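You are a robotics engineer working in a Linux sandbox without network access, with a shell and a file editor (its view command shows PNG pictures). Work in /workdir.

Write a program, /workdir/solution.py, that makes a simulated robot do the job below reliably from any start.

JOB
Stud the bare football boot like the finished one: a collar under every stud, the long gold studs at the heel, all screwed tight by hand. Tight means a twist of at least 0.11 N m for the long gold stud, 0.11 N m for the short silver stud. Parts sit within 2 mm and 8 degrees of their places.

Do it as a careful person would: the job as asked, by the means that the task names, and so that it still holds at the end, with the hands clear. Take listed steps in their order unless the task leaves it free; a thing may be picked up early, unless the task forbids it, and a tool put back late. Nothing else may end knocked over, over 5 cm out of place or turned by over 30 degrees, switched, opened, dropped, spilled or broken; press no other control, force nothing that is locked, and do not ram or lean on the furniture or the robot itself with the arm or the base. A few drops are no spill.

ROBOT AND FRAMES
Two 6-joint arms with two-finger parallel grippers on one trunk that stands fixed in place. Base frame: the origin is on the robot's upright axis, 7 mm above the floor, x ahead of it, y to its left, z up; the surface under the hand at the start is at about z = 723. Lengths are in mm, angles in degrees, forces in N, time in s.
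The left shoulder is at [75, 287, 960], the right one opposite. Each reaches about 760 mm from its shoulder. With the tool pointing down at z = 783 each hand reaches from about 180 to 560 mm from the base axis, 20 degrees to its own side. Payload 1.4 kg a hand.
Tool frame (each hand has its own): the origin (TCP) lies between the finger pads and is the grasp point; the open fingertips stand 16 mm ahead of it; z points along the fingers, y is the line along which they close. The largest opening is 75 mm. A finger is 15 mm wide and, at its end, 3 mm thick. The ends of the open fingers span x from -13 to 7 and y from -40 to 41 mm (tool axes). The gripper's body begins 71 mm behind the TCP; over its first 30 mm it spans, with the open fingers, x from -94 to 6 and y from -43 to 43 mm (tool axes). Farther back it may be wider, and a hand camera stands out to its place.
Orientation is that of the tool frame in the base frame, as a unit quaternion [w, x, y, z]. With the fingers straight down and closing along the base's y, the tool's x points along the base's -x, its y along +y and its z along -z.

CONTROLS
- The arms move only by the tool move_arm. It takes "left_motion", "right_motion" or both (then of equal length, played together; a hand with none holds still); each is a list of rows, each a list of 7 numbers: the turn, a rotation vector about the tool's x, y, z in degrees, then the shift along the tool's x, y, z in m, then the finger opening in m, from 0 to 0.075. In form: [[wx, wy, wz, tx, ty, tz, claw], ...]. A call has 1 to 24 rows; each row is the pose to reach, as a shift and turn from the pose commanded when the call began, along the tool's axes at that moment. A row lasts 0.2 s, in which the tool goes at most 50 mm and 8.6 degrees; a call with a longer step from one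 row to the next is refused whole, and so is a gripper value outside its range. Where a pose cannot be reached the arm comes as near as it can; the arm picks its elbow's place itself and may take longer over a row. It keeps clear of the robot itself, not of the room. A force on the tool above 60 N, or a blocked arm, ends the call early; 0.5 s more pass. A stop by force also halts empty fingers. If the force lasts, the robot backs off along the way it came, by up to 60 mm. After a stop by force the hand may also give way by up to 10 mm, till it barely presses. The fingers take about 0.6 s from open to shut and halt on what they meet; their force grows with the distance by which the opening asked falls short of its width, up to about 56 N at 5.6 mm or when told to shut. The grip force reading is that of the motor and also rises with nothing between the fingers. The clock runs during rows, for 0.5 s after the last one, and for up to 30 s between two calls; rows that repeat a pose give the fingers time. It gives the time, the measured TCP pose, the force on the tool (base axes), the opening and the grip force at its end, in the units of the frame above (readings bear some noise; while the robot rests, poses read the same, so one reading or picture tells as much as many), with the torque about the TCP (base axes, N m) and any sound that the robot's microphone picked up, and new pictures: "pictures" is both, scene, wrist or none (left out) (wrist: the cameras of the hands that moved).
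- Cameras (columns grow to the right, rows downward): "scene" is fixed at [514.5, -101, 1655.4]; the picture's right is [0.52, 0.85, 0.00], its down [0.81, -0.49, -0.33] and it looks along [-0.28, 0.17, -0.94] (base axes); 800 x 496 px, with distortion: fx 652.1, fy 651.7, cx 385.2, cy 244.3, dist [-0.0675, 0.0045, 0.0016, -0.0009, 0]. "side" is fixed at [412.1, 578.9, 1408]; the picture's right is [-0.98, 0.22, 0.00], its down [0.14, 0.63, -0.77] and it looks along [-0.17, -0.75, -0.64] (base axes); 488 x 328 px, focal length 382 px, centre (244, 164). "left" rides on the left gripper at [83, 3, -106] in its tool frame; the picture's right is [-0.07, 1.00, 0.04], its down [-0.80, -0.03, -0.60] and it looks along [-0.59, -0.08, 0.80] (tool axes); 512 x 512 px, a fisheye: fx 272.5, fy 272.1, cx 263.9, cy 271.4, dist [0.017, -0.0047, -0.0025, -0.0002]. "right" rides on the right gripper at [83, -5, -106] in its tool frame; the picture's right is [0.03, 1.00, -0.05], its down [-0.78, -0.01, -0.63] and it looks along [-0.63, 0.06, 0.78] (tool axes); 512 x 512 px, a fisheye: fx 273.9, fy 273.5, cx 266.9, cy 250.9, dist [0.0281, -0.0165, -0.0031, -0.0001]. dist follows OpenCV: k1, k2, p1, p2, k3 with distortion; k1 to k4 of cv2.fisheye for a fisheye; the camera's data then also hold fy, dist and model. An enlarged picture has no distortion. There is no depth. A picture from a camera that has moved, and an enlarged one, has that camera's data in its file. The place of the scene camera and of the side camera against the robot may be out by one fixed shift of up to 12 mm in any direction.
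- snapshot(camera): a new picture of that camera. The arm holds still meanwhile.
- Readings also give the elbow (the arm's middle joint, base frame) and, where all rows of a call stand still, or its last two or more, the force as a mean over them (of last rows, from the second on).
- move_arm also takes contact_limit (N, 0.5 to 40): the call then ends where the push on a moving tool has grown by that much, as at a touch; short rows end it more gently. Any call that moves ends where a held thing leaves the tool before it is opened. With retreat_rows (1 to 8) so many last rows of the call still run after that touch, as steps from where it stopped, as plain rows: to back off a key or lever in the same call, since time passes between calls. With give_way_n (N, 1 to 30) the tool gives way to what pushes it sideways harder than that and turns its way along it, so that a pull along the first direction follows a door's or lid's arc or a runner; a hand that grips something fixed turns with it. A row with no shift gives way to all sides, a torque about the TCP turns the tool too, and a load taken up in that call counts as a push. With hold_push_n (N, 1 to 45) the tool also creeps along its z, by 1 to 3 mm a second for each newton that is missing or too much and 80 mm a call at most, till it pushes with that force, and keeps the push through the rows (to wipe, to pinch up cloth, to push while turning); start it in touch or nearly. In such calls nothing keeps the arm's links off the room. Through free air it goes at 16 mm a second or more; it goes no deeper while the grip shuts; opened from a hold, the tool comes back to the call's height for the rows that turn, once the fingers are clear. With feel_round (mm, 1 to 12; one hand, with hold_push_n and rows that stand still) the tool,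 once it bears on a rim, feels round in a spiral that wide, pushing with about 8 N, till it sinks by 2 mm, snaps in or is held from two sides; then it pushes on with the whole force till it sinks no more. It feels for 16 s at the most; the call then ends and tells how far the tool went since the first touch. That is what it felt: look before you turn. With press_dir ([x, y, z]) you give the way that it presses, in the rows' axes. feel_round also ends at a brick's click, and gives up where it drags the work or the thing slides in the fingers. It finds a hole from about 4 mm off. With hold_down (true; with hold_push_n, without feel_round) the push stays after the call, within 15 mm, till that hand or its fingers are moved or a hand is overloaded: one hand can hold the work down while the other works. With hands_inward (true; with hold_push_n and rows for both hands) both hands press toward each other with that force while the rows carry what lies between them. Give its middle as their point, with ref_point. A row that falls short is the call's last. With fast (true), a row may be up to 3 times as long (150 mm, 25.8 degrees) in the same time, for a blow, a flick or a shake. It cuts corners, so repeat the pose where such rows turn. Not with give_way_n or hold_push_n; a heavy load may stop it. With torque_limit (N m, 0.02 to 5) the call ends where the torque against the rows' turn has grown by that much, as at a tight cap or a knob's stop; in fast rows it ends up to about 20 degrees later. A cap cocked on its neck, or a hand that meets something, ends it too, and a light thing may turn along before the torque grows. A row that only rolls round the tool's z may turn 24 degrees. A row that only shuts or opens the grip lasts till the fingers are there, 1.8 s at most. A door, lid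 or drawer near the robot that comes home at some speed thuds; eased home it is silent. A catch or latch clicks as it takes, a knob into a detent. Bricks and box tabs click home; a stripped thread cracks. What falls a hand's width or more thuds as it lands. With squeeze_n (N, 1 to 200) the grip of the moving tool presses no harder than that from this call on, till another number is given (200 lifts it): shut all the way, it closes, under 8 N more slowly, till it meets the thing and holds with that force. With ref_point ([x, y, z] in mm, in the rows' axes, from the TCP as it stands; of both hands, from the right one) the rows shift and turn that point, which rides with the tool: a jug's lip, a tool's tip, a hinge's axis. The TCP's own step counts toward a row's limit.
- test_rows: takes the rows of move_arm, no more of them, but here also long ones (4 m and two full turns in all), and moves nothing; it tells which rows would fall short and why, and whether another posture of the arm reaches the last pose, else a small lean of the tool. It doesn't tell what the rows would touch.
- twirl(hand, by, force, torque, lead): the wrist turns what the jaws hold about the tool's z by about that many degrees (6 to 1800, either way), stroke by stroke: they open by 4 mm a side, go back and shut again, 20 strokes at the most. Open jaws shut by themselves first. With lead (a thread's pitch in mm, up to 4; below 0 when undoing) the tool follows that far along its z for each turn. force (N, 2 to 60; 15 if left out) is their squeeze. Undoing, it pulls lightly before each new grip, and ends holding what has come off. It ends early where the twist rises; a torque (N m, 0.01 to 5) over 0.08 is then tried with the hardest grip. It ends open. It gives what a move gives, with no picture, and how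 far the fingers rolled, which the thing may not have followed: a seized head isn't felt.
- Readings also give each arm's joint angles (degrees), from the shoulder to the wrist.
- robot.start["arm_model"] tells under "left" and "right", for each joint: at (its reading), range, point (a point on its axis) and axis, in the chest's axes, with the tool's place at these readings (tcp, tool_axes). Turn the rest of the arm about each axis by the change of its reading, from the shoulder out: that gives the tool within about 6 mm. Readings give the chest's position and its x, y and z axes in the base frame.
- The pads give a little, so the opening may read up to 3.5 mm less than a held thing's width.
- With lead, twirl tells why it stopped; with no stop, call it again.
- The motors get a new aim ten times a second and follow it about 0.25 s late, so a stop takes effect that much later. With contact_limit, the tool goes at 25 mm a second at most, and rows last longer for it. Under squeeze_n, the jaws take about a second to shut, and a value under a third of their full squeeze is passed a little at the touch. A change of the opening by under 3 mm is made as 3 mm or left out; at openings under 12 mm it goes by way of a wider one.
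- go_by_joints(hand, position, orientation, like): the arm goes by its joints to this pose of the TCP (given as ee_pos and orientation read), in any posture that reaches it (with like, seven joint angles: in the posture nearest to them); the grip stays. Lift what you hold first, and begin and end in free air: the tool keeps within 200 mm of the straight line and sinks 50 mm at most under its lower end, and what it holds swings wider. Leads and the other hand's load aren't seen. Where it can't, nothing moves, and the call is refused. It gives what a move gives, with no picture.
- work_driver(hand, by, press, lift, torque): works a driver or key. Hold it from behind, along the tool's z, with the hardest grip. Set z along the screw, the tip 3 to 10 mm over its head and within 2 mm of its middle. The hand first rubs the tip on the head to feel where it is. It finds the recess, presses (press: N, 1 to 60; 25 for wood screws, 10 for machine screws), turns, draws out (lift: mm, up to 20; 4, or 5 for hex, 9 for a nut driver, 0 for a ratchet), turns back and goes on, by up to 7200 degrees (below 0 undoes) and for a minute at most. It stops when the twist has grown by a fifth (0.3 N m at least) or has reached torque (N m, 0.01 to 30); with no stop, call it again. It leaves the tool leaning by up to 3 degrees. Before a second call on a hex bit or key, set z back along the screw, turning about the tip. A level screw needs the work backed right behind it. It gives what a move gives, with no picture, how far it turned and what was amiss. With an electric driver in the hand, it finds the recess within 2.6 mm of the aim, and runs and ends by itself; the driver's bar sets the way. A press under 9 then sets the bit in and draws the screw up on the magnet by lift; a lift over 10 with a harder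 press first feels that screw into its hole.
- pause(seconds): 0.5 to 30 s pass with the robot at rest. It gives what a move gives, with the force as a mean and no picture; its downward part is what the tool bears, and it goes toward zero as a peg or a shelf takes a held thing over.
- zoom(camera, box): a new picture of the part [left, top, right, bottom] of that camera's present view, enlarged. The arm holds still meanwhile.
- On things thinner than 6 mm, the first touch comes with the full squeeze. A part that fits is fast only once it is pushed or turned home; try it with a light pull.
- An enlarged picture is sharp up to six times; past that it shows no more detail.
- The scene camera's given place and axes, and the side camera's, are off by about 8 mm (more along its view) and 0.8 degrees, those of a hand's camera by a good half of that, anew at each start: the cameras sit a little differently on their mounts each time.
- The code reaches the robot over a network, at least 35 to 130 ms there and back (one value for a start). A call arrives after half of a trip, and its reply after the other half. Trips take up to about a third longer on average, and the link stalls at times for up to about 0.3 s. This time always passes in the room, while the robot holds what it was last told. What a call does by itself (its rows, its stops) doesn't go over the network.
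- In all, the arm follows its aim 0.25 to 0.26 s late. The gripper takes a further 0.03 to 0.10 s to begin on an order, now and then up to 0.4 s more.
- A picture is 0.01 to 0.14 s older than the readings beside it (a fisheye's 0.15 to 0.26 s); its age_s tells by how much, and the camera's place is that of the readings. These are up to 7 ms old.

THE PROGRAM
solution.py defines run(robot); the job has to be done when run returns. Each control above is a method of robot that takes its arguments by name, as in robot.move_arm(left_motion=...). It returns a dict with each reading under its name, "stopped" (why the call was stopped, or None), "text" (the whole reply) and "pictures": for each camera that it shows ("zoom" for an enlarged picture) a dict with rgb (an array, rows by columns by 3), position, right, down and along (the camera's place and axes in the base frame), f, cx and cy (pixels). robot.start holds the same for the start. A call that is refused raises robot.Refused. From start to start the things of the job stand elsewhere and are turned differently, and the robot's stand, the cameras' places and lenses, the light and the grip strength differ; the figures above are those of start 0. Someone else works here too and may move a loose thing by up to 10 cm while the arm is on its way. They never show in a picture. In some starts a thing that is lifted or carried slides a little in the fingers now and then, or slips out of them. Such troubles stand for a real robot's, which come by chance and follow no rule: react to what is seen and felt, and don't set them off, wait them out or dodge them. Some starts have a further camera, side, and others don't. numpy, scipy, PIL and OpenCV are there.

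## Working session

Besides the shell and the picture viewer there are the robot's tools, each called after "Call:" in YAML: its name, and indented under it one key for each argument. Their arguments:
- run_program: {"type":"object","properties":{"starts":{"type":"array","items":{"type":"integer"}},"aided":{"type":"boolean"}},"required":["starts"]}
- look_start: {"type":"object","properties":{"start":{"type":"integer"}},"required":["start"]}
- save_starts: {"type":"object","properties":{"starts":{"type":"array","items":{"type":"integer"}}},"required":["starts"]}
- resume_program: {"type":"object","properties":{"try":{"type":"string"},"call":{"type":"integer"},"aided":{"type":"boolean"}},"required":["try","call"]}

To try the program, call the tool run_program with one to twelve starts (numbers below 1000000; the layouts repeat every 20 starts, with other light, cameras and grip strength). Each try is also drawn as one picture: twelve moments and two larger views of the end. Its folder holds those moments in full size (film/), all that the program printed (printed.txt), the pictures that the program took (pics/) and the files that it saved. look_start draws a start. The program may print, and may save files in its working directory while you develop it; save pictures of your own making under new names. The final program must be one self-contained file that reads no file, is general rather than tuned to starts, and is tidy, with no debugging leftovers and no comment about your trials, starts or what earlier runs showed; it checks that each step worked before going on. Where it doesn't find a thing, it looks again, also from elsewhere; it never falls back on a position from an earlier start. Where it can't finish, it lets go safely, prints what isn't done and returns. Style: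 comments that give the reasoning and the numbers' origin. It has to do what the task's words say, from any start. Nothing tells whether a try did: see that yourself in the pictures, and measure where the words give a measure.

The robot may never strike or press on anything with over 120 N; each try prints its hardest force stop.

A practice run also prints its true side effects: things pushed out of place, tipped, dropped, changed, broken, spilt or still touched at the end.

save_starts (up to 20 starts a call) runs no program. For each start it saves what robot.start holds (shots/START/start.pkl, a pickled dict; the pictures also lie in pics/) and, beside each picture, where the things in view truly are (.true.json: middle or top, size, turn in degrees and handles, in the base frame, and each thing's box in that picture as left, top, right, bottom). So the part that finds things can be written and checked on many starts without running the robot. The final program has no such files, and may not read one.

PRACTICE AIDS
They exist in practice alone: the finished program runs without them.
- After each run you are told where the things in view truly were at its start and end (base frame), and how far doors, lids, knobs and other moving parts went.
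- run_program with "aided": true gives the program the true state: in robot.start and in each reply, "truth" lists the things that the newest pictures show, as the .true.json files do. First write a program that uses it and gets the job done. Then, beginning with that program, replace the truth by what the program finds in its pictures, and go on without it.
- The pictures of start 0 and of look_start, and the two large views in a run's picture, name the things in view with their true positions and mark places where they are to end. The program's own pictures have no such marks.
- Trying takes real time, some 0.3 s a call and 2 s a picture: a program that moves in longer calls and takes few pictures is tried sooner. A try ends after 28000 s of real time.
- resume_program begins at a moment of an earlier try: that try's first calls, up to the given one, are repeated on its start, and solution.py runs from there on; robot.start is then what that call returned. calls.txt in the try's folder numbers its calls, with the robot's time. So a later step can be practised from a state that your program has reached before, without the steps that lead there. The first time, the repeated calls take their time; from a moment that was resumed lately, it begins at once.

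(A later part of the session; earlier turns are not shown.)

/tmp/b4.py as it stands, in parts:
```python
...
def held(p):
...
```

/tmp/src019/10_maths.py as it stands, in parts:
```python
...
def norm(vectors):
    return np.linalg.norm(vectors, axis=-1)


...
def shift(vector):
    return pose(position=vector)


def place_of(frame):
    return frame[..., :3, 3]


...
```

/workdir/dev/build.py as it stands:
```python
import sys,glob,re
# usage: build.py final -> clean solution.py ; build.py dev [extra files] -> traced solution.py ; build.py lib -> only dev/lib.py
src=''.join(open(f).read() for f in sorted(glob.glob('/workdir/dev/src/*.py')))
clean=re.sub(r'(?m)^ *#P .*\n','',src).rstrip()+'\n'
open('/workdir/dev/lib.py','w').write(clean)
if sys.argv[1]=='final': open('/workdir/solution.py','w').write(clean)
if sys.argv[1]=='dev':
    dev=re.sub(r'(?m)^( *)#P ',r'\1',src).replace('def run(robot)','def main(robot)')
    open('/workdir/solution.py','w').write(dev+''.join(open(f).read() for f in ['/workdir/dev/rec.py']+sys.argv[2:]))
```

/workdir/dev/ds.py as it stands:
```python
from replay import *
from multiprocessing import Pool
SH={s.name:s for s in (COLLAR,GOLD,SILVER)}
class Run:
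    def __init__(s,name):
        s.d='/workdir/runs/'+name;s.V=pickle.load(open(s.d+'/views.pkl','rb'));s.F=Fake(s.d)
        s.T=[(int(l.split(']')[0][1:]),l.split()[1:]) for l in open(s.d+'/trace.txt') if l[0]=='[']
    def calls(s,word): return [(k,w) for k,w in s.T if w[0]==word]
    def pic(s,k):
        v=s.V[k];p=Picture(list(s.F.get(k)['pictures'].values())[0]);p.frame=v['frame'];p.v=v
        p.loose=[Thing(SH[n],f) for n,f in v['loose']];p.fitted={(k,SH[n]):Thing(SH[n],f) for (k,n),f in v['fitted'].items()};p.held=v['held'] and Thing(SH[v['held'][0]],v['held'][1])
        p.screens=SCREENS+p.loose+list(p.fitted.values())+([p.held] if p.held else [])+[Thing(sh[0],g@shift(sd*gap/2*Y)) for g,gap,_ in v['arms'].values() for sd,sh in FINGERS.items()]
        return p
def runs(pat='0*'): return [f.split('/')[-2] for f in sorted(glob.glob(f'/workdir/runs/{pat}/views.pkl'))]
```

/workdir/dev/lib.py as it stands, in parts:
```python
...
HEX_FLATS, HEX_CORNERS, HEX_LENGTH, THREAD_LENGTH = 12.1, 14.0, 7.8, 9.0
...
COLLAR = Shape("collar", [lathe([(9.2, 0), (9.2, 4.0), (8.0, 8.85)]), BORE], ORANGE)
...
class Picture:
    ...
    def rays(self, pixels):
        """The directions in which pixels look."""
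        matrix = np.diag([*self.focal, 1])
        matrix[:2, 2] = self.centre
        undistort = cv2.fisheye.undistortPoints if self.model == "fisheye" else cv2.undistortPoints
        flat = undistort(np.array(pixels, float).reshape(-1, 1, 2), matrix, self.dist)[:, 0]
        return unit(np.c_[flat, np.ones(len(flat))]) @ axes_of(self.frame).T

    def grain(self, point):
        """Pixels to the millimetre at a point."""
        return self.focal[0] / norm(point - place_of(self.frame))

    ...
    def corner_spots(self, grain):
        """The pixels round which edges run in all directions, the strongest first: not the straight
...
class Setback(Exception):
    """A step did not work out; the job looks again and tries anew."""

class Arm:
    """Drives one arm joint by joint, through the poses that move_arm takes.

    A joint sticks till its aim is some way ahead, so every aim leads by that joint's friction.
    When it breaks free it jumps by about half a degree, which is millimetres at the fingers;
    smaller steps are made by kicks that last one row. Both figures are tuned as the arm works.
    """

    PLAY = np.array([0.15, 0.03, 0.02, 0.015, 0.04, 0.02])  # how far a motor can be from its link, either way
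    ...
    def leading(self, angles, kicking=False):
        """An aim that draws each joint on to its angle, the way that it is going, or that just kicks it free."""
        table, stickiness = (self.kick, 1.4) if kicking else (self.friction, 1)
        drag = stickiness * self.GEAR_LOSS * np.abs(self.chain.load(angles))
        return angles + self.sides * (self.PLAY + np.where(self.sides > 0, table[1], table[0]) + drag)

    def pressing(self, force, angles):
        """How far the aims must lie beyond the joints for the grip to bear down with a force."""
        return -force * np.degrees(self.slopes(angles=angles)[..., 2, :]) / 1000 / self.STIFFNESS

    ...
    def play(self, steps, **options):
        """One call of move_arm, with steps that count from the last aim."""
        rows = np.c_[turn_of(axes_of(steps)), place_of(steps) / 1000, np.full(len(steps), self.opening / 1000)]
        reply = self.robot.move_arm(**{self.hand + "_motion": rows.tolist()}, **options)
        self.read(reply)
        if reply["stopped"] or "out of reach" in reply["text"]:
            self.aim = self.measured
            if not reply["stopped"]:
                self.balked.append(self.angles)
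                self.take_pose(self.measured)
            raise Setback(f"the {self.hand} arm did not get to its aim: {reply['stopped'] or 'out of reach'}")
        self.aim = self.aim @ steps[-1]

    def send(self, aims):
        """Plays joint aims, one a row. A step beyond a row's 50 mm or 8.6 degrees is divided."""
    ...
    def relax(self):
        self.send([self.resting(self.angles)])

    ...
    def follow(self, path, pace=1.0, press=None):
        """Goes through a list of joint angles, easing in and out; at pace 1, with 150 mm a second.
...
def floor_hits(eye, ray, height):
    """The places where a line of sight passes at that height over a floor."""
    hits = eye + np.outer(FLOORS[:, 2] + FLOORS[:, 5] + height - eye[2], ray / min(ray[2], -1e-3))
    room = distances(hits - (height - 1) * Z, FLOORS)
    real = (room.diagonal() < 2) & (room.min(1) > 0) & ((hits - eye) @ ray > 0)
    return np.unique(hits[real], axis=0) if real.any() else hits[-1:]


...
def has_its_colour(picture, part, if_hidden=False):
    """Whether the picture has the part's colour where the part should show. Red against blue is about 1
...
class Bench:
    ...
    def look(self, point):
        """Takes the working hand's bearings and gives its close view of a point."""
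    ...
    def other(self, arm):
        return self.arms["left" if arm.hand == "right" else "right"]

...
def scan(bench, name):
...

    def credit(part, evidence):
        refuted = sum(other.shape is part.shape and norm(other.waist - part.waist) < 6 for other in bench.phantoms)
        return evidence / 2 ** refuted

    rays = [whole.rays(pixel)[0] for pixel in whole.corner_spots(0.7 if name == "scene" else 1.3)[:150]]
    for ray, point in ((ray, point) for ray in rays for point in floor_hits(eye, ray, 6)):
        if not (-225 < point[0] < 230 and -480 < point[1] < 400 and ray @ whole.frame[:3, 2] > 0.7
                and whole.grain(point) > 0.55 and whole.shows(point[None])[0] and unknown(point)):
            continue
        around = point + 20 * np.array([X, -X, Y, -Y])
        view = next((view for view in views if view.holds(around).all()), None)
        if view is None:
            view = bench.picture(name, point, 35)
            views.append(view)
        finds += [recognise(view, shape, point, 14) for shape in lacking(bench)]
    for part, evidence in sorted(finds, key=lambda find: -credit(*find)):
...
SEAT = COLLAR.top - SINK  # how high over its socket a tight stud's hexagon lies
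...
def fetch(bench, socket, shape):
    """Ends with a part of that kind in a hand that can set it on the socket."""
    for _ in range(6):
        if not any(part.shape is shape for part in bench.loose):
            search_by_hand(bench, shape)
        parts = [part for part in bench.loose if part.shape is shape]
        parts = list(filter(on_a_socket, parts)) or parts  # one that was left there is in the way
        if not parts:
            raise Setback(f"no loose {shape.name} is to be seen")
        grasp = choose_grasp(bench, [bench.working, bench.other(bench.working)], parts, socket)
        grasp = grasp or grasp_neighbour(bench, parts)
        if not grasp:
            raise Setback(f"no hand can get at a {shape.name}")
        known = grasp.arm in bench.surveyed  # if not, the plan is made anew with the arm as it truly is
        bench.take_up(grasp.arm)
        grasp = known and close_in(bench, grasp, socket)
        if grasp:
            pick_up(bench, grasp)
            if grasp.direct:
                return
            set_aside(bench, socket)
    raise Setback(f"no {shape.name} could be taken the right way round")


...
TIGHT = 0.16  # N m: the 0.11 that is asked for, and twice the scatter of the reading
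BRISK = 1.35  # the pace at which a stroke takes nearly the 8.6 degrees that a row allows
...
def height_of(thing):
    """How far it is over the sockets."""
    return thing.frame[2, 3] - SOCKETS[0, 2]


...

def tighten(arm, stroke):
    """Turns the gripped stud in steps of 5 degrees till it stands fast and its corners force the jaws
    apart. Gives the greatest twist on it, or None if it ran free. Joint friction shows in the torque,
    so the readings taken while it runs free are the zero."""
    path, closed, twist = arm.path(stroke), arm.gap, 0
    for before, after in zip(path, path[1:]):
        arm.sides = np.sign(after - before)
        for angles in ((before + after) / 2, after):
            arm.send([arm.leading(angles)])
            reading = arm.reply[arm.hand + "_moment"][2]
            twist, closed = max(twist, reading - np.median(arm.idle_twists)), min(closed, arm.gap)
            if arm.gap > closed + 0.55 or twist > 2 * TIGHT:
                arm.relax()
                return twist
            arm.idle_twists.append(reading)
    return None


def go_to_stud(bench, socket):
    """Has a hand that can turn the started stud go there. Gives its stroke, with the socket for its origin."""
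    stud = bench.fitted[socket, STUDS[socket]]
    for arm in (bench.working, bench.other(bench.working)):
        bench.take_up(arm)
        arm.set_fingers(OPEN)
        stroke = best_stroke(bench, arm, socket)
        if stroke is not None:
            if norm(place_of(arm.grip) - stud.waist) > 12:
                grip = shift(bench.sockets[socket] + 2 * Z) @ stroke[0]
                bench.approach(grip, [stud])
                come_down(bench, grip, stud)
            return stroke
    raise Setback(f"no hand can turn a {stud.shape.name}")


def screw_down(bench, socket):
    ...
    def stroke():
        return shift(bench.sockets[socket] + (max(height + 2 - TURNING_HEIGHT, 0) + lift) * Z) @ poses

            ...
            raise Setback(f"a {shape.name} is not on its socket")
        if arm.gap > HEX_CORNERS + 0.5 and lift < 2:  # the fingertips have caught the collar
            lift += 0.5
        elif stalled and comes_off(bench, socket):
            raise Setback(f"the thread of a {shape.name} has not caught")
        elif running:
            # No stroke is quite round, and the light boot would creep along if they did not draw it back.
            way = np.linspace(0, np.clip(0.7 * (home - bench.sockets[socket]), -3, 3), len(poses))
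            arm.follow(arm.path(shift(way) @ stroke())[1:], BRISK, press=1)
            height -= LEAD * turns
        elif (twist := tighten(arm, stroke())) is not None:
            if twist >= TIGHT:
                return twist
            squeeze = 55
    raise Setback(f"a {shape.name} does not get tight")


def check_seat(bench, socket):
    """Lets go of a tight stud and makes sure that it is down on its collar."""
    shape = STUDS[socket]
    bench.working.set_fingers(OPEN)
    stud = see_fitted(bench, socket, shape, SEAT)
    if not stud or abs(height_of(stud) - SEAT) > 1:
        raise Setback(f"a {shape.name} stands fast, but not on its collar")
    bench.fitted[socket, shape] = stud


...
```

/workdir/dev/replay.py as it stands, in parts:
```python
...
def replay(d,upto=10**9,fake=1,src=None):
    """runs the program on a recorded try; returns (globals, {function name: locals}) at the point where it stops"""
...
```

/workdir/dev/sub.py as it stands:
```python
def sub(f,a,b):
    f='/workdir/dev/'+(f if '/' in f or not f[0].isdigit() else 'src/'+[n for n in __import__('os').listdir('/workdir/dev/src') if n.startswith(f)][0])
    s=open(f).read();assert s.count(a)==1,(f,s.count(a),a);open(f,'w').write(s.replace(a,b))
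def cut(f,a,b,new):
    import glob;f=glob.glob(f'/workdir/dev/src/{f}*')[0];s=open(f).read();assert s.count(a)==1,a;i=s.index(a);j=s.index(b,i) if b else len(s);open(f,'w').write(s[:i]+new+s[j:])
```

View /tmp/m.png

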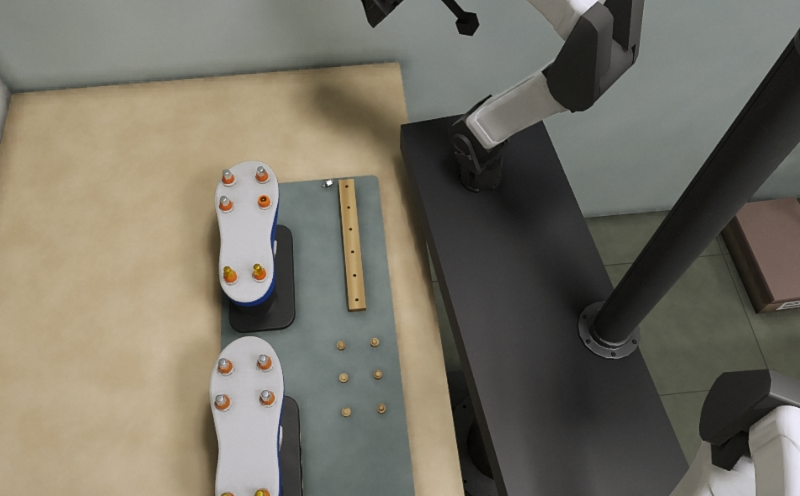

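```bash
cd /workdir && dev/py - <<'E'
from ds import *
R=Run('036_start69');k=max(k for k,v in R.V.items() if v['name']=='scene' and v['point'] is None);p=R.pic(k)
sp=p.corner_spots(.7);i=norm(sp-[328,184]).argmin();h=floor_hits(place_of(p.frame),p.rays(sp[i])[0],6);print(i,sp[i],h,[p.grain(x) for x in h])
E
cat > /tmp/e.py <<'E'
from sub import *
sub('75','''whole.grain(point) > 0.55 and''','''whole.grain(point) > 0.45 and''')
sub('75','''norm(other.waist - part.waist) < 6 for''','''norm(other.waist - part.waist) < 9 for''')
sub('85','''        if not grasp:
            raise Setback(f"no hand can get at''','''        if not grasp:
            bench.phantoms += parts  # what seems to lie out of reach may be a trick of the light
            raise Setback(f"no hand can get at''')
cut('90','def tighten(','def go_to_stud(','''def tighten(arm, stroke):
    """Turns the gripped stud in steps of 5 degrees till it stands fast, so that its corners force the jaws
    apart or off it. Gives the greatest twist on it, or None if it ran free. Joint friction shows in the
    torque, so the readings taken while it runs free are the zero."""
    path, closed, twist = arm.path(stroke), arm.gap, 0
    for before, after in zip(path, path[1:]):
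        arm.sides = np.sign(after - before)
        for angles in ((before + after) / 2, after):
            with suppress(Slip):
                arm.send([arm.leading(angles) + arm.pressing(0.7, angles)])  # or the pads ride up off the flats
            reading = arm.reply[arm.hand + "_moment"][2]
            twist, closed = max(twist, reading - np.median(arm.idle_twists)), min(closed, arm.gap)
            #P TW.append((reading, float(round(arm.gap, 1))))
            if not HEX_FLATS - 2.5 < arm.gap < closed + 0.55 or twist > 2 * TIGHT:
                arm.relax()
                return twist
            arm.idle_twists.append(reading)
    return None


''')
sub('50','''class Arm:''','''class Slip(Setback):
    """The fingers have lost what they held."""


class Arm:''')
sub('50','''            raise Setback(f"the {self.hand} arm did not get''','''            elif self.opening == 0 and self.gap < 4:
                raise Slip(f"the {self.hand} hand has lost its hold")
            raise Setback(f"the {self.hand} arm did not get''')
sub('90','''            arm.follow(arm.path(shift(way) @ stroke())[1:], BRISK, press=1)
''','''            with suppress(Slip):
                arm.follow(arm.path(shift(way) @ stroke())[1:], BRISK, press=1)
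''')
sub('90','''    if not stud or abs(height_of(stud) - SEAT) > 1:
''','''    collar = bench.fitted[socket, COLLAR]
    if not (stud and abs(height_of(stud) - SEAT) < 1 and has_its_colour(bench.look(collar.waist), collar, if_hidden=True)):
''')
E
dev/py /tmp/e.py; head -30 dev/src/10_maths.py; cat dev/rec.py
```

```text
0 [328 183] [[ -50.01 -294.92    6.  ]] [np.float64(0.5498508377025908)]
import itertools
from collections import Counter, namedtuple

import cv2
import numpy as np
from scipy.spatial import ConvexHull
from scipy.spatial.transform import Rotation

# ---------------------------------------------------------------------------------------------
# Poses. Lengths are mm and angles degrees; every function also takes arrays of its arguments.
# ---------------------------------------------------------------------------------------------

X, Y, Z = np.eye(3)


def norm(vectors):
    return np.linalg.norm(vectors, axis=-1)


def unit(vectors):
    return vectors / (norm(vectors)[..., None] + 1e-12)


def grid(*ranges):
    return [values.ravel() for values in np.meshgrid(*ranges, indexing="ij")]


def turn(vector):
    """The rotation matrix of a rotation vector."""
    vector = np.array(vector, float)
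import pickle, traceback
np.set_printoptions(precision=2,suppress=True,linewidth=170)
class Rec:
    def __init__(s,r): s.r=r;s.start=r.start;s.Refused=r.Refused;s.log=[];s.n=0;s.keep('start',{},r.start)
    def keep(s,name,kw,o):
        d=dict(o);d['pictures']={k:{a:b for a,b in p.items() if a!='rgb'} for k,p in (o.get('pictures') or {}).items()}
        s.log.append((name,kw,d,s.n));s.n+=bool(d['pictures'])
    def __getattr__(s,name):
        def f(**kw):
            try: o=getattr(s.r,name)(**kw)
            except s.Refused as e: s.log.append((name,kw,str(e),s.n));raise
            s.keep(name,kw,o);return o
        return f
    def save(s):
        if not vars(s.r).get('fake',0): pickle.dump(s.log,open('log.pkl','wb'));open('trace.txt','w').write('\n'.join(TRACE)+'\n')
TRACE=[];TW=[];MAXSET=7
def LIMIT(n):
    if n>=MAXSET: raise RuntimeError('too many setbacks')
def P(*a):
    t='[%d] '%(len(REC.log)-1)+' '.join('%.2f'%x if isinstance(x,(float,np.floating)) else str(x) for x in a);TRACE.append(t)
    if vars(REC.r).get('fake',0)>1: print(t)
def run(robot):
    global REC
    REC=Rec(robot)
    try: main(REC)
    except Exception:
        if vars(robot).get('fake',0): raise
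        e=traceback.format_exc();print(e[-40:] if 'too many' in e else e[-600:])
    finally: REC.save()
```

```bash
cd /workdir && sed -i 's/^from collections import Counter, namedtuple/&\nfrom contextlib import suppress/' dev/src/10_maths.py && python3 dev/build.py lib && python3 dev/build.py dev && python3 -m pyflakes solution.py 2>/dev/null | head; timeout 300 dev/py - <<'E'
from replay import *
g,L=replay('/workdir/runs/036_start63',700,src='/workdir/solution.py');print(list(L));print(*g['TRACE'][-6:],sep='\n')
E
```

```text
diverged at 162: snapshot vs move_arm
['replay', 'run', 'main', 'do_job', 'do_step', 'fetch', 'pick_up', 'come_down', 'look', 'picture', 'f']
[154]   found right collar [-51.24 120.36   9.15] [0.   0.01 1.  ] 69.50
[154]  grasp right collar [-51.24 120.36   9.15] cost 0.10 gap 33 yaw 50.00 tilt 32.00 True
[156]     look 0 missing 0 [0. 0. 0.] boot [ 0.17 -0.21  0.1 ]
[157]   examine collar 68.40 [0.03 0.22 0.36] [0.   0.01 1.  ] [0.01 0.01 1.  ]
[159]     look 1 missing 0 [-0.14  0.42  0.3 ] boot [ 0.17 -0.21  0.1 ]
[160]     settle 0 [-0.71  0.17 -1.2   0.02  0.3   0.24]
```

Call:
run_program:
  starts: [57,58,66,69,67,59,86,93,81,82,84,85]
  aided: true

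```text
start 57: the program ran to its end; ended at 3016 s after 2162 calls; force stops 0; side effects: none; picture: runs/038_start57/film.png
truly, at the start (base frame, mm): stud collar middle [283.0, 211.0, 754.0], turned -81.0 degrees; stud collar middle [292.0, 159.0, 754.0], turned -81.0 degrees; stud collar middle [300.0, 108.0, 754.0], turned -81.0 degrees; stud collar middle [335.0, 220.0, 754.0], turned -81.0 degrees; stud collar middle [344.0, 168.0, 754.0], turned -81.0 degrees; stud collar middle [352.0, 116.0, 754.0], turned -81.0 degrees; long gold stud middle [315.0, 10.0, 749.0], turned 11.0 degrees; long gold stud middle [438.0, -154.0, 749.0], turned -152.0 degrees; short silver stud middle [248.0, 44.0, 741.0], turned 12.0 degrees; short silver stud middle [348.0, -46.0, 757.0], turned -69.0 degrees; short silver stud middle [386.0, -65.0, 749.0], turned -128.0 degrees; short silver stud middle [463.0, -222.0, 741.0], turned -123.0 degrees; finished football boot middle [449.0, 278.0, 831.0], turned -81.0 degrees; boot work board middle [405.0, 110.0, 745.0], turned -81.0 degrees; bare football boot middle [499.0, -19.0, 820.0], turned -81.0 degrees
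truly, at the end (base frame, mm): stud collar middle [534.0, -37.0, 896.0], turned -125.0 degrees; stud collar middle [490.0, -93.0, 896.0], turned -116.0 degrees; stud collar middle [464.0, 73.0, 896.0], turned -75.0 degrees; stud collar middle [540.0, -84.0, 896.0], turned -74.0 degrees; stud collar middle [505.0, 81.0, 896.0], turned -111.0 degrees; stud collar middle [478.0, -47.0, 896.0], turned -98.0 degrees; long gold stud middle [464.0, 73.0, 904.0], turned -127.0 degrees; long gold stud middle [505.0, 81.0, 904.0], turned -134.0 degrees; short silver stud middle [478.0, -46.0, 902.0], turned 177.0 degrees; short silver stud middle [534.0, -36.0, 902.0], turned 19.0 degrees; short silver stud middle [489.0, -93.0, 902.0], turned 161.0 degrees; short silver stud middle [540.0, -84.0, 902.0], turned -128.0 degrees; finished football boot middle [449.0, 280.0, 831.0], turned -80.0 degrees; boot work board middle [405.0, 112.0, 745.0], turned -80.0 degrees; bare football boot middle [501.0, -14.0, 820.0], turned -80.0 degrees
far heel: long gold stud on its collar, twisted with 0.39 N m
near heel: long gold stud on its collar, twisted with 0.35 N m
far middle: short silver stud on its collar, twisted with 0.35 N m
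far toe: a short silver stud is no longer where it was seen
far toe: short silver stud on its collar, twisted with 0.33 N m
near middle: short silver stud on its collar, twisted with 0.33 N m
near toe: short silver stud on its collar, twisted with 0.42 N m
All six studs are on their collars and tight.

start 58: the program ran to its end; ended at 2788 s after 2056 calls; force stops 0; side effects: none; picture: runs/038_start58/film.png
truly, at the start (base frame, mm): stud collar middle [380.0, 116.0, 749.0], turned -87.0 degrees; stud collar middle [383.0, 64.0, 749.0], turned -87.0 degrees; stud collar middle [386.0, 12.0, 749.0], turned -87.0 degrees; stud collar middle [432.0, 118.0, 749.0], turned -87.0 degrees; stud collar middle [435.0, 67.0, 749.0], turned -87.0 degrees; stud collar middle [437.0, 15.0, 749.0], turned -87.0 degrees; long gold stud middle [325.0, -81.0, 736.0], turned 10.0 degrees; long gold stud middle [420.0, -231.0, 755.0], turned 115.0 degrees; short silver stud middle [404.0, -13.0, 745.0], turned 143.0 degrees; short silver stud middle [416.0, -144.0, 753.0], turned 104.0 degrees; short silver stud middle [363.0, -178.0, 745.0], turned 165.0 degrees; short silver stud middle [508.0, -272.0, 745.0], turned 128.0 degrees; finished football boot middle [551.0, 162.0, 825.0], turned -87.0 degrees; boot work board middle [488.0, 3.0, 741.0], turned -87.0 degrees; bare football boot middle [566.0, -134.0, 814.0], turned -87.0 degrees
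truly, at the end (base frame, mm): stud collar middle [602.0, -196.0, 889.0], turned 141.0 degrees; stud collar middle [539.0, -36.0, 889.0], turned -148.0 degrees; stud collar middle [579.0, -31.0, 889.0], turned -102.0 degrees; stud collar middle [543.0, -155.0, 889.0], turned -87.0 degrees; stud collar middle [600.0, -149.0, 889.0], turned 143.0 degrees; stud collar middle [551.0, -201.0, 889.0], turned -99.0 degrees; long gold stud middle [579.0, -31.0, 897.0], turned -33.0 degrees; long gold stud middle [539.0, -35.0, 897.0], turned -174.0 degrees; short silver stud middle [543.0, -154.0, 895.0], turned 156.0 degrees; short silver stud middle [600.0, -148.0, 895.0], turned 114.0 degrees; short silver stud middle [602.0, -195.0, 895.0], turned 142.0 degrees; short silver stud middle [551.0, -201.0, 895.0], turned 133.0 degrees
far heel: long gold stud on its collar, twisted with 0.32 N m
far middle: the right arm did not get to its aim: stopped in row 21 (right hand): the held thing left the tool; the commanded pose is now the measured one
far middle: short silver stud on its collar, twisted with 0.28 N m
far toe: the short silver stud no longer sits well in the fingers
far toe: short silver stud on its collar, twisted with 0.31 N m
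near heel: long gold stud on its collar, twisted with 0.28 N m
near middle: short silver stud on its collar, twisted with 0.29 N m
near toe: short silver stud on its collar, twisted with 0.30 N m
All six studs are on their collars and tight.

start 66: the program ran to its end; ended at 3738 s after 2669 calls; force stops 0; side effects: none; picture: runs/038_start66/film.png
truly, at the start (base frame, mm): stud collar middle [422.0, 165.0, 746.0], turned -81.0 degrees; stud collar middle [431.0, 111.0, 746.0], turned -81.0 degrees; stud collar middle [439.0, 57.0, 746.0], turned -81.0 degrees; stud collar middle [476.0, 174.0, 746.0], turned -81.0 degrees; stud collar middle [484.0, 120.0, 746.0], turned -81.0 degrees; stud collar middle [493.0, 66.0, 746.0], turned -81.0 degrees; long gold stud middle [513.0, -22.0, 741.0], turned 36.0 degrees; long gold stud middle [586.0, -248.0, 741.0], turned -124.0 degrees; short silver stud middle [378.0, 61.0, 732.0], turned 61.0 degrees; short silver stud middle [525.0, -104.0, 741.0], turned -163.0 degrees; short silver stud middle [539.0, -155.0, 741.0], turned 140.0 degrees; short silver stud middle [548.0, -261.0, 741.0], turned -68.0 degrees; finished football boot middle [595.0, 234.0, 826.0], turned -81.0 degrees; boot work board middle [548.0, 60.0, 737.0], turned -81.0 degrees; bare football boot middle [645.0, -75.0, 814.0], turned -81.0 degrees
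truly, at the end (base frame, mm): stud collar middle [650.0, 27.0, 894.0], turned -96.0 degrees; stud collar middle [608.0, 20.0, 894.0], turned -95.0 degrees; stud collar middle [620.0, -104.0, 894.0], turned -95.0 degrees; stud collar middle [678.0, -95.0, 894.0], turned -113.0 degrees; stud collar middle [630.0, -152.0, 894.0], turned -102.0 degrees; stud collar middle [683.0, -144.0, 894.0], turned -97.0 degrees; long gold stud middle [608.0, 21.0, 902.0], turned -147.0 degrees; long gold stud middle [650.0, 27.0, 902.0], turned -148.0 degrees; short silver stud middle [683.0, -144.0, 900.0], turned 164.0 degrees; short silver stud middle [630.0, -152.0, 900.0], turned -170.0 degrees; short silver stud middle [619.0, -104.0, 900.0], turned -164.0 degrees; short silver stud middle [678.0, -95.0, 900.0], turned -169.0 degrees
far heel: long gold stud on its collar, twisted with 0.28 N m
far middle: the short silver stud no longer sits well in the fingers
far middle: short silver stud on its collar, twisted with 0.30 N m
far toe: short silver stud on its collar, twisted with 0.26 N m
near heel: the fingers did not get hold of a long gold stud
near heel: the long gold stud no longer sits well in the fingers
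near heel: long gold stud on its collar, twisted with 0.28 N m
near middle: short silver stud on its collar, twisted with 0.33 N m
near toe: short silver stud on its collar, twisted with 0.29 N m
All six studs are on their collars and tight.

start 69: the program ran to its end; ended at 2638 s after 1669 calls; force stops 0; side effects: none; picture: runs/038_start69/film.png
truly, at the start (base frame, mm): stud collar middle [293.0, 12.0, 754.0], turned 53.0 degrees; stud collar middle [287.0, -42.0, 754.0], turned -96.0 degrees; stud collar middle [281.0, -96.0, 754.0], turned -96.0 degrees; stud collar middle [347.0, 6.0, 754.0], turned -96.0 degrees; stud collar middle [341.0, -48.0, 754.0], turned -96.0 degrees; stud collar middle [335.0, -102.0, 754.0], turned -96.0 degrees; long gold stud middle [331.0, -224.0, 750.0], turned 17.0 degrees; long gold stud middle [317.0, -380.0, 750.0], turned 140.0 degrees; short silver stud middle [282.0, -134.0, 750.0], turned 140.0 degrees; short silver stud middle [353.0, -278.0, 750.0], turned 86.0 degrees; short silver stud middle [238.0, -306.0, 750.0], turned 132.0 degrees; short silver stud middle [302.0, -414.0, 750.0], turned -64.0 degrees; bare football boot middle [442.0, -278.0, 822.0], turned -96.0 degrees; boot work board middle [385.0, -122.0, 746.0], turned -96.0 degrees; finished football boot middle [477.0, 31.0, 833.0], turned -96.0 degrees
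truly, at the end (base frame, mm): stud collar middle [460.0, -355.0, 901.0], turned -11.0 degrees; stud collar middle [432.0, -178.0, 901.0], turned -125.0 degrees; stud collar middle [407.0, -349.0, 901.0], turned -151.0 degrees; stud collar middle [468.0, -307.0, 901.0], turned -144.0 degrees; stud collar middle [410.0, -301.0, 901.0], turned -143.0 degrees; stud collar middle [474.0, -183.0, 901.0], turned -116.0 degrees; long gold stud middle [473.0, -183.0, 909.0], turned 70.0 degrees; long gold stud middle [431.0, -178.0, 909.0], turned 145.0 degrees; short silver stud middle [459.0, -355.0, 907.0], turned 142.0 degrees; short silver stud middle [409.0, -300.0, 907.0], turned 151.0 degrees; short silver stud middle [406.0, -349.0, 907.0], turned 133.0 degrees; short silver stud middle [468.0, -307.0, 907.0], turned 161.0 degrees; bare football boot middle [442.0, -275.0, 822.0], turned -96.0 degrees
far heel: the long gold stud no longer sits well in the fingers
far heel: the long gold stud no longer sits well in the fingers
far heel: long gold stud on its collar, twisted with 0.33 N m
far middle: short silver stud on its collar, twisted with 0.34 N m
far toe: short silver stud on its collar, twisted with 0.37 N m
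near heel: a long gold stud is no longer where it was seen
near heel: long gold stud on its collar, twisted with 0.32 N m
near toe: short silver stud on its collar, twisted with 0.34 N m
near middle: short silver stud on its collar, twisted with 0.34 N m
All six studs are on their collars and tight.

start 67: the program ran to its end; ended at 2866 s after 1912 calls; force stops 0; side effects: none; picture: runs/038_start67/film.png
truly, at the start (base frame, mm): stud collar middle [315.0, 115.0, 751.0], turned -82.0 degrees; stud collar middle [323.0, 62.0, 751.0], turned -82.0 degrees; stud collar middle [330.0, 9.0, 751.0], turned -82.0 degrees; stud collar middle [368.0, 123.0, 751.0], turned -82.0 degrees; stud collar middle [376.0, 70.0, 751.0], turned -82.0 degrees; stud collar middle [383.0, 17.0, 751.0], turned -82.0 degrees; long gold stud middle [395.0, -105.0, 747.0], turned 38.0 degrees; long gold stud middle [453.0, -228.0, 747.0], turned 67.0 degrees; short silver stud middle [271.0, -46.0, 738.0], turned 2.0 degrees; short silver stud middle [342.0, -132.0, 747.0], turned 155.0 degrees; short silver stud middle [402.0, -170.0, 747.0], turned 42.0 degrees; short silver stud middle [464.0, -286.0, 747.0], turned -164.0 degrees; finished football boot middle [486.0, 179.0, 829.0], turned -82.0 degrees; bare football boot middle [529.0, -125.0, 818.0], turned -82.0 degrees; boot work board middle [437.0, 10.0, 743.0], turned -82.0 degrees
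truly, at the end (base frame, mm): stud collar middle [563.0, -192.0, 896.0], turned -129.0 degrees; stud collar middle [495.0, -30.0, 896.0], turned -83.0 degrees; stud collar middle [560.0, -145.0, 896.0], turned -92.0 degrees; stud collar middle [502.0, -152.0, 896.0], turned -114.0 degrees; stud collar middle [536.0, -24.0, 896.0], turned -105.0 degrees; stud collar middle [512.0, -199.0, 896.0], turned -122.0 degrees; long gold stud middle [495.0, -29.0, 904.0], turned -92.0 degrees; long gold stud middle [536.0, -24.0, 904.0], turned -93.0 degrees; short silver stud middle [560.0, -144.0, 902.0], turned -91.0 degrees; short silver stud middle [502.0, -152.0, 902.0], turned -95.0 degrees; short silver stud middle [511.0, -200.0, 902.0], turned -96.0 degrees; short silver stud middle [564.0, -193.0, 902.0], turned -97.0 degrees
far heel: long gold stud on its collar, twisted with 0.34 N m
far middle: short silver stud on its collar, twisted with 0.37 N m
far toe: the short silver stud no longer sits well in the fingers
far toe: short silver stud on its collar, twisted with 0.35 N m
near heel: long gold stud on its collar, twisted with 0.34 N m
near middle: short silver stud on its collar, twisted with 0.40 N m
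near toe: short silver stud on its collar, twisted with 0.34 N m
All six studs are on their collars and tight.

start 59: the program ran to its end; ended at 3145 s after 2254 calls; force stops 0; side effects: none; picture: runs/038_start59/film.png
truly, at the start (base frame, mm): stud collar middle [374.0, 179.0, 750.0], turned -77.0 degrees; stud collar middle [387.0, 126.0, 750.0], turned -77.0 degrees; stud collar middle [399.0, 74.0, 750.0], turned -77.0 degrees; stud collar middle [427.0, 191.0, 750.0], turned -77.0 degrees; stud collar middle [439.0, 139.0, 750.0], turned -77.0 degrees; stud collar middle [452.0, 86.0, 750.0], turned -77.0 degrees; long gold stud middle [512.0, -6.0, 746.0], turned -6.0 degrees; long gold stud middle [523.0, -126.0, 746.0], turned -167.0 degrees; short silver stud middle [414.0, -55.0, 746.0], turned -153.0 degrees; short silver stud middle [489.0, -83.0, 746.0], turned 23.0 degrees; short silver stud middle [543.0, -80.0, 746.0], turned 176.0 degrees; short silver stud middle [498.0, -265.0, 737.0], turned -134.0 degrees; finished football boot middle [540.0, 259.0, 829.0], turned -77.0 degrees; boot work board middle [506.0, 84.0, 742.0], turned -77.0 degrees; bare football boot middle [612.0, -42.0, 818.0], turned -77.0 degrees
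truly, at the end (base frame, mm): stud collar middle [568.0, 48.0, 896.0], turned -95.0 degrees; stud collar middle [647.0, -60.0, 896.0], turned -126.0 degrees; stud collar middle [603.0, -121.0, 896.0], turned 121.0 degrees; stud collar middle [609.0, 58.0, 896.0], turned -99.0 degrees; stud collar middle [589.0, -74.0, 896.0], turned -58.0 degrees; stud collar middle [655.0, -109.0, 896.0], turned -105.0 degrees; long gold stud middle [568.0, 48.0, 905.0], turned 98.0 degrees; long gold stud middle [609.0, 58.0, 905.0], turned 36.0 degrees; short silver stud middle [646.0, -60.0, 902.0], turned 80.0 degrees; short silver stud middle [589.0, -74.0, 902.0], turned 27.0 degrees; short silver stud middle [603.0, -121.0, 902.0], turned 82.0 degrees; short silver stud middle [655.0, -108.0, 902.0], turned 80.0 degrees
far heel: long gold stud on its collar, twisted with 0.34 N m
far middle: short silver stud on its collar, twisted with 0.35 N m
far toe: the short silver stud no longer sits well in the fingers
far toe: short silver stud on its collar, twisted with 0.33 N m
near heel: long gold stud on its collar, twisted with 0.34 N m
near middle: short silver stud on its collar, twisted with 0.33 N m
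near toe: short silver stud on its collar, twisted with 0.38 N m
All six studs are on their collars and tight.

start 86: the program ran to its end; ended at 2812 s after 1999 calls; force stops 0; side effects: the hand isn't clear of fb stud3; picture: runs/038_start86/film.png
truly, at the start (base frame, mm): stud collar middle [422.0, 165.0, 746.0], turned -81.0 degrees; stud collar middle [431.0, 111.0, 746.0], turned -81.0 degrees; stud collar middle [439.0, 57.0, 746.0], turned -81.0 degrees; stud collar middle [476.0, 174.0, 746.0], turned -81.0 degrees; stud collar middle [484.0, 120.0, 746.0], turned -81.0 degrees; stud collar middle [493.0, 66.0, 746.0], turned -81.0 degrees; long gold stud middle [513.0, -22.0, 741.0], turned 36.0 degrees; long gold stud middle [586.0, -248.0, 741.0], turned -124.0 degrees; short silver stud middle [378.0, 61.0, 732.0], turned 61.0 degrees; short silver stud middle [525.0, -104.0, 741.0], turned -163.0 degrees; short silver stud middle [539.0, -155.0, 741.0], turned 140.0 degrees; short silver stud middle [548.0, -261.0, 741.0], turned -68.0 degrees; finished football boot middle [595.0, 234.0, 826.0], turned -81.0 degrees; boot work board middle [548.0, 60.0, 737.0], turned -81.0 degrees; bare football boot middle [645.0, -75.0, 814.0], turned -81.0 degrees
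truly, at the end (base frame, mm): stud collar middle [650.0, 25.0, 894.0], turned -93.0 degrees; stud collar middle [607.0, 18.0, 894.0], turned -97.0 degrees; stud collar middle [619.0, -106.0, 894.0], turned -90.0 degrees; stud collar middle [678.0, -97.0, 894.0], turned -110.0 degrees; stud collar middle [630.0, -154.0, 894.0], turned -115.0 degrees; stud collar middle [683.0, -146.0, 894.0], turned -108.0 degrees; long gold stud middle [607.0, 19.0, 902.0], turned -107.0 degrees; long gold stud middle [649.0, 26.0, 906.0], turned 0.0 degrees; short silver stud middle [678.0, -96.0, 899.0], turned 158.0 degrees; short silver stud middle [524.0, -103.0, 741.0], turned -163.0 degrees; short silver stud middle [683.0, -146.0, 899.0], turned -171.0 degrees; short silver stud middle [547.0, -260.0, 741.0], turned -68.0 degrees; bare football boot middle [644.0, -73.0, 814.0], turned -81.0 degrees; boot work board middle [547.0, 61.0, 737.0], turned -81.0 degrees; finished football boot middle [594.0, 234.0, 826.0], turned -81.0 degrees
far heel: the long gold stud no longer sits well in the fingers
far heel: a long gold stud is not on its socket
far heel: the long gold stud no longer sits well in the fingers
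far heel: the long gold stud no longer sits well in the fingers
far heel: the long gold stud no longer sits well in the fingers
far heel: the fingers did not get down to their place
far middle: short silver stud on its collar, twisted with 0.29 N m
far toe: the short silver stud no longer sits well in the fingers
far toe: short silver stud on its collar, twisted with 0.31 N m
near heel: long gold stud on its collar, twisted with 0.29 N m
near middle: the fingers did not get down to their place
^^^^^^^
RuntimeError: too many setbacks

start 93: the program ran to its end; ended at 1403 s after 1062 calls; force stops 0; side effects: none; picture: runs/038_start93/film.png
truly, at the start (base frame, mm): stud collar middle [424.0, 139.0, 751.0], turned -85.0 degrees; stud collar middle [429.0, 88.0, 751.0], turned -85.0 degrees; stud collar middle [434.0, 38.0, 751.0], turned -85.0 degrees; stud collar middle [475.0, 144.0, 751.0], turned -85.0 degrees; stud collar middle [480.0, 93.0, 751.0], turned -85.0 degrees; stud collar middle [484.0, 42.0, 751.0], turned -85.0 degrees; long gold stud middle [532.0, -35.0, 747.0], turned -141.0 degrees; long gold stud middle [436.0, -188.0, 747.0], turned 85.0 degrees; short silver stud middle [387.0, -133.0, 738.0], turned -141.0 degrees; short silver stud middle [495.0, -124.0, 747.0], turned -85.0 degrees; short silver stud middle [450.0, -165.0, 752.0], turned -130.0 degrees; short silver stud middle [440.0, -223.0, 747.0], turned -7.0 degrees; finished football boot middle [590.0, 192.0, 825.0], turned -85.0 degrees; bare football boot middle [617.0, -99.0, 815.0], turned -85.0 degrees; boot work board middle [535.0, 33.0, 743.0], turned -85.0 degrees
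truly, at the end (base frame, mm): stud collar middle [563.0, -143.0, 889.0], turned -159.0 degrees; stud collar middle [662.0, -65.0, 889.0], turned -135.0 degrees; stud collar middle [586.0, -208.0, 889.0], turned -115.0 degrees; stud collar middle [543.0, -185.0, 889.0], turned -156.0 degrees; stud collar middle [612.0, -170.0, 889.0], turned -150.0 degrees; stud collar middle [627.0, -45.0, 889.0], turned -119.0 degrees; long gold stud middle [532.0, -35.0, 747.0], turned -141.0 degrees; long gold stud middle [662.0, -64.0, 897.0], turned 11.0 degrees; short silver stud middle [424.0, -342.0, 738.0], turned -165.0 degrees; short silver stud middle [495.0, -124.0, 747.0], turned -86.0 degrees; short silver stud middle [450.0, -165.0, 752.0], turned -130.0 degrees; short silver stud middle [611.0, -170.0, 898.0], turned 27.0 degrees; bare football boot middle [600.0, -133.0, 815.0], turned -119.0 degrees; boot work board middle [534.0, 33.0, 743.0], turned -85.0 degrees
far toe: the right arm cannot reach that far
far heel: long gold stud on its collar, twisted with 0.23 N m
far middle: a short silver stud is no longer where it was seen
far middle: a short silver stud could not be lined up with its socket
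far middle: the right hand has lost its hold
far middle: a collar is gone from its socket
far middle: the right hand has lost its hold
far middle: the right hand has lost its hold
far middle: a collar is no longer where it was seen
^^^^^^^
RuntimeError: too many setbacks

start 81: the program ran to its end; ended at 2858 s after 1903 calls; force stops 0; side effects: none; picture: runs/038_start81/film.png
truly, at the start (base frame, mm): stud collar middle [301.0, 141.0, 743.0], turned -92.0 degrees; stud collar middle [299.0, 90.0, 743.0], turned -92.0 degrees; stud collar middle [297.0, 38.0, 743.0], turned -92.0 degrees; stud collar middle [353.0, 140.0, 743.0], turned -92.0 degrees; stud collar middle [351.0, 88.0, 743.0], turned -92.0 degrees; stud collar middle [349.0, 36.0, 743.0], turned -92.0 degrees; long gold stud middle [235.0, 11.0, 731.0], turned 57.0 degrees; long gold stud middle [352.0, -238.0, 739.0], turned -55.0 degrees; short silver stud middle [351.0, -25.0, 739.0], turned -52.0 degrees; short silver stud middle [355.0, -157.0, 739.0], turned 37.0 degrees; short silver stud middle [278.0, -132.0, 739.0], turned -71.0 degrees; short silver stud middle [333.0, -325.0, 731.0], turned 79.0 degrees; bare football boot middle [464.0, -124.0, 809.0], turned -92.0 degrees; finished football boot middle [475.0, 173.0, 819.0], turned -92.0 degrees; boot work board middle [398.0, 20.0, 735.0], turned -92.0 degrees
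truly, at the end (base frame, mm): stud collar middle [446.0, -29.0, 884.0], turned -119.0 degrees; stud collar middle [434.0, -195.0, 884.0], turned -139.0 degrees; stud collar middle [433.0, -147.0, 884.0], turned -136.0 degrees; stud collar middle [486.0, -32.0, 884.0], turned -138.0 degrees; stud collar middle [485.0, -197.0, 884.0], turned -154.0 degrees; stud collar middle [490.0, -150.0, 884.0], turned -113.0 degrees; long gold stud middle [446.0, -29.0, 892.0], turned -22.0 degrees; long gold stud middle [487.0, -31.0, 892.0], turned -34.0 degrees; short silver stud middle [433.0, -147.0, 889.0], turned -52.0 degrees; short silver stud middle [485.0, -197.0, 889.0], turned -35.0 degrees; short silver stud middle [434.0, -194.0, 889.0], turned -50.0 degrees; short silver stud middle [490.0, -150.0, 889.0], turned -14.0 degrees; bare football boot middle [463.0, -121.0, 809.0], turned -92.0 degrees
far heel: long gold stud on its collar, twisted with 0.27 N m
near heel: long gold stud on its collar, twisted with 0.30 N m
far middle: short silver stud on its collar, twisted with 0.25 N m
far toe: the short silver stud no longer sits well in the fingers
far toe: the short silver stud no longer sits well in the fingers
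far toe: short silver stud on its collar, twisted with 0.23 N m
near middle: short silver stud on its collar, twisted with 0.27 N m
near toe: short silver stud on its collar, twisted with 0.21 N m
All six studs are on their collars and tight.

start 82: the program ran to its end; ended at 2784 s after 1972 calls; force stops 0; side effects: none; picture: runs/038_start82/film.png
truly, at the start (base frame, mm): stud collar middle [321.0, 116.0, 746.0], turned -101.0 degrees; stud collar middle [310.0, 63.0, 746.0], turned -101.0 degrees; stud collar middle [299.0, 11.0, 746.0], turned -101.0 degrees; stud collar middle [373.0, 105.0, 746.0], turned -101.0 degrees; stud collar middle [363.0, 53.0, 746.0], turned -101.0 degrees; stud collar middle [352.0, 0.0, 746.0], turned -101.0 degrees; long gold stud middle [261.0, -97.0, 741.0], turned 56.0 degrees; long gold stud middle [340.0, -226.0, 741.0], turned -31.0 degrees; short silver stud middle [278.0, -26.0, 741.0], turned -114.0 degrees; short silver stud middle [289.0, -153.0, 750.0], turned -101.0 degrees; short silver stud middle [226.0, -218.0, 741.0], turned 53.0 degrees; short silver stud middle [226.0, -269.0, 741.0], turned -100.0 degrees; bare football boot middle [443.0, -182.0, 813.0], turned -101.0 degrees; finished football boot middle [503.0, 119.0, 824.0], turned -101.0 degrees; boot work board middle [400.0, -24.0, 737.0], turned -101.0 degrees
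truly, at the end (base frame, mm): stud collar middle [481.0, -92.0, 891.0], turned -149.0 degrees; stud collar middle [453.0, -260.0, 891.0], turned -163.0 degrees; stud collar middle [402.0, -249.0, 891.0], turned -143.0 degrees; stud collar middle [408.0, -201.0, 891.0], turned -135.0 degrees; stud collar middle [440.0, -83.0, 891.0], turned -120.0 degrees; stud collar middle [466.0, -213.0, 891.0], turned -148.0 degrees; long gold stud middle [482.0, -91.0, 899.0], turned -137.0 degrees; long gold stud middle [441.0, -83.0, 899.0], turned -126.0 degrees; short silver stud middle [465.0, -213.0, 897.0], turned -125.0 degrees; short silver stud middle [408.0, -201.0, 897.0], turned -37.0 degrees; short silver stud middle [453.0, -260.0, 897.0], turned -132.0 degrees; short silver stud middle [226.0, -268.0, 741.0], turned -100.0 degrees
far heel: long gold stud on its collar, twisted with 0.35 N m
near heel: long gold stud on its collar, twisted with 0.33 N m
far middle: short silver stud on its collar, twisted with 0.35 N m
far toe: short silver stud on its collar, twisted with 0.39 N m
near middle: no hand can get at a short silver stud
near middle: short silver stud on its collar, twisted with 0.33 N m
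near toe: no hand can get at a short silver stud
near toe: no hand can get at a short silver stud
near toe: a short silver stud is no longer where it was seen
near toe: a short silver stud is no longer where it was seen
near toe: no hand can get at a short silver stud
near toe: no loose short silver stud is to be seen
Not done: near toe short silver stud

start 84: the program ran to its end; ended at 2959 s after 1996 calls; force stops 0; side effects: none; picture: runs/038_start84/film.png
truly, at the start (base frame, mm): stud collar middle [398.0, 39.0, 742.0], turned -99.0 degrees; stud collar middle [390.0, -11.0, 742.0], turned -99.0 degrees; stud collar middle [383.0, -62.0, 742.0], turned -99.0 degrees; stud collar middle [449.0, 32.0, 742.0], turned -99.0 degrees; stud collar middle [441.0, -19.0, 742.0], turned -144.0 degrees; stud collar middle [433.0, -70.0, 742.0], turned -99.0 degrees; long gold stud middle [447.0, -182.0, 738.0], turned -9.0 degrees; long gold stud middle [395.0, -296.0, 738.0], turned -15.0 degrees; short silver stud middle [330.0, -131.0, 732.0], turned -134.0 degrees; short silver stud middle [412.0, -260.0, 738.0], turned -125.0 degrees; short silver stud middle [341.0, -273.0, 738.0], turned 155.0 degrees; short silver stud middle [421.0, -380.0, 738.0], turned 111.0 degrees; bare football boot middle [529.0, -240.0, 807.0], turned -99.0 degrees; boot work board middle [480.0, -91.0, 734.0], turned -99.0 degrees; finished football boot middle [572.0, 51.0, 818.0], turned -99.0 degrees
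truly, at the end (base frame, mm): stud collar middle [540.0, -312.0, 881.0], turned -143.0 degrees; stud collar middle [559.0, -149.0, 881.0], turned -91.0 degrees; stud collar middle [494.0, -258.0, 881.0], turned -145.0 degrees; stud collar middle [549.0, -267.0, 881.0], turned -100.0 degrees; stud collar middle [489.0, -304.0, 881.0], turned 176.0 degrees; stud collar middle [520.0, -143.0, 881.0], turned -94.0 degrees; long gold stud middle [560.0, -149.0, 889.0], turned 175.0 degrees; long gold stud middle [520.0, -143.0, 889.0], turned -173.0 degrees; short silver stud middle [494.0, -258.0, 887.0], turned 134.0 degrees; short silver stud middle [540.0, -312.0, 887.0], turned -175.0 degrees; short silver stud middle [490.0, -304.0, 887.0], turned 175.0 degrees; short silver stud middle [550.0, -266.0, 887.0], turned -158.0 degrees
far heel: long gold stud on its collar, twisted with 0.38 N m
far middle: short silver stud on its collar, twisted with 0.28 N m
near heel: long gold stud on its collar, twisted with 0.29 N m
far toe: short silver stud on its collar, twisted with 0.28 N m
near middle: short silver stud on its collar, twisted with 0.32 N m
near toe: short silver stud on its collar, twisted with 0.31 N m
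All six studs are on their collars and tight.

start 85: the program ran to its end; ended at 2456 s after 1685 calls; force stops 0; side effects: none; picture: runs/038_start85/film.png
truly, at the start (base frame, mm): stud collar middle [413.0, -1.0, 751.0], turned -101.0 degrees; stud collar middle [403.0, -52.0, 751.0], turned -101.0 degrees; stud collar middle [392.0, -104.0, 751.0], turned -101.0 degrees; stud collar middle [464.0, -11.0, 751.0], turned -101.0 degrees; stud collar middle [454.0, -62.0, 751.0], turned -101.0 degrees; stud collar middle [444.0, -114.0, 751.0], turned -101.0 degrees; long gold stud middle [318.0, -140.0, 738.0], turned -112.0 degrees; long gold stud middle [395.0, -378.0, 747.0], turned 119.0 degrees; short silver stud middle [464.0, -214.0, 747.0], turned -89.0 degrees; short silver stud middle [417.0, -254.0, 747.0], turned -172.0 degrees; short silver stud middle [417.0, -325.0, 747.0], turned 128.0 degrees; short silver stud middle [376.0, -418.0, 747.0], turned 127.0 degrees; bare football boot middle [534.0, -292.0, 817.0], turned -101.0 degrees; boot work board middle [491.0, -138.0, 743.0], turned -101.0 degrees; finished football boot middle [592.0, 3.0, 828.0], turned -101.0 degrees
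truly, at the end (base frame, mm): stud collar middle [530.0, -194.0, 893.0], turned -130.0 degrees; stud collar middle [570.0, -203.0, 893.0], turned -101.0 degrees; stud collar middle [499.0, -310.0, 893.0], turned -139.0 degrees; stud collar middle [544.0, -367.0, 893.0], turned -151.0 degrees; stud collar middle [493.0, -358.0, 893.0], turned -130.0 degrees; stud collar middle [556.0, -322.0, 893.0], turned -114.0 degrees; long gold stud middle [571.0, -202.0, 901.0], turned -25.0 degrees; long gold stud middle [530.0, -194.0, 901.0], turned -9.0 degrees; short silver stud middle [556.0, -321.0, 899.0], turned 18.0 degrees; short silver stud middle [493.0, -358.0, 899.0], turned -26.0 degrees; short silver stud middle [544.0, -368.0, 899.0], turned -34.0 degrees; short silver stud middle [500.0, -311.0, 899.0], turned -44.0 degrees; bare football boot middle [533.0, -289.0, 817.0], turned -101.0 degrees
far heel: long gold stud on its collar, twisted with 0.28 N m
far middle: short silver stud on its collar, twisted with 0.25 N m
far toe: short silver stud on its collar, twisted with 0.27 N m
near heel: long gold stud on its collar, twisted with 0.29 N m
near middle: short silver stud on its collar, twisted with 0.29 N m
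near toe: short silver stud on its collar, twisted with 0.28 N m
All six studs are on their collars and tight.
```

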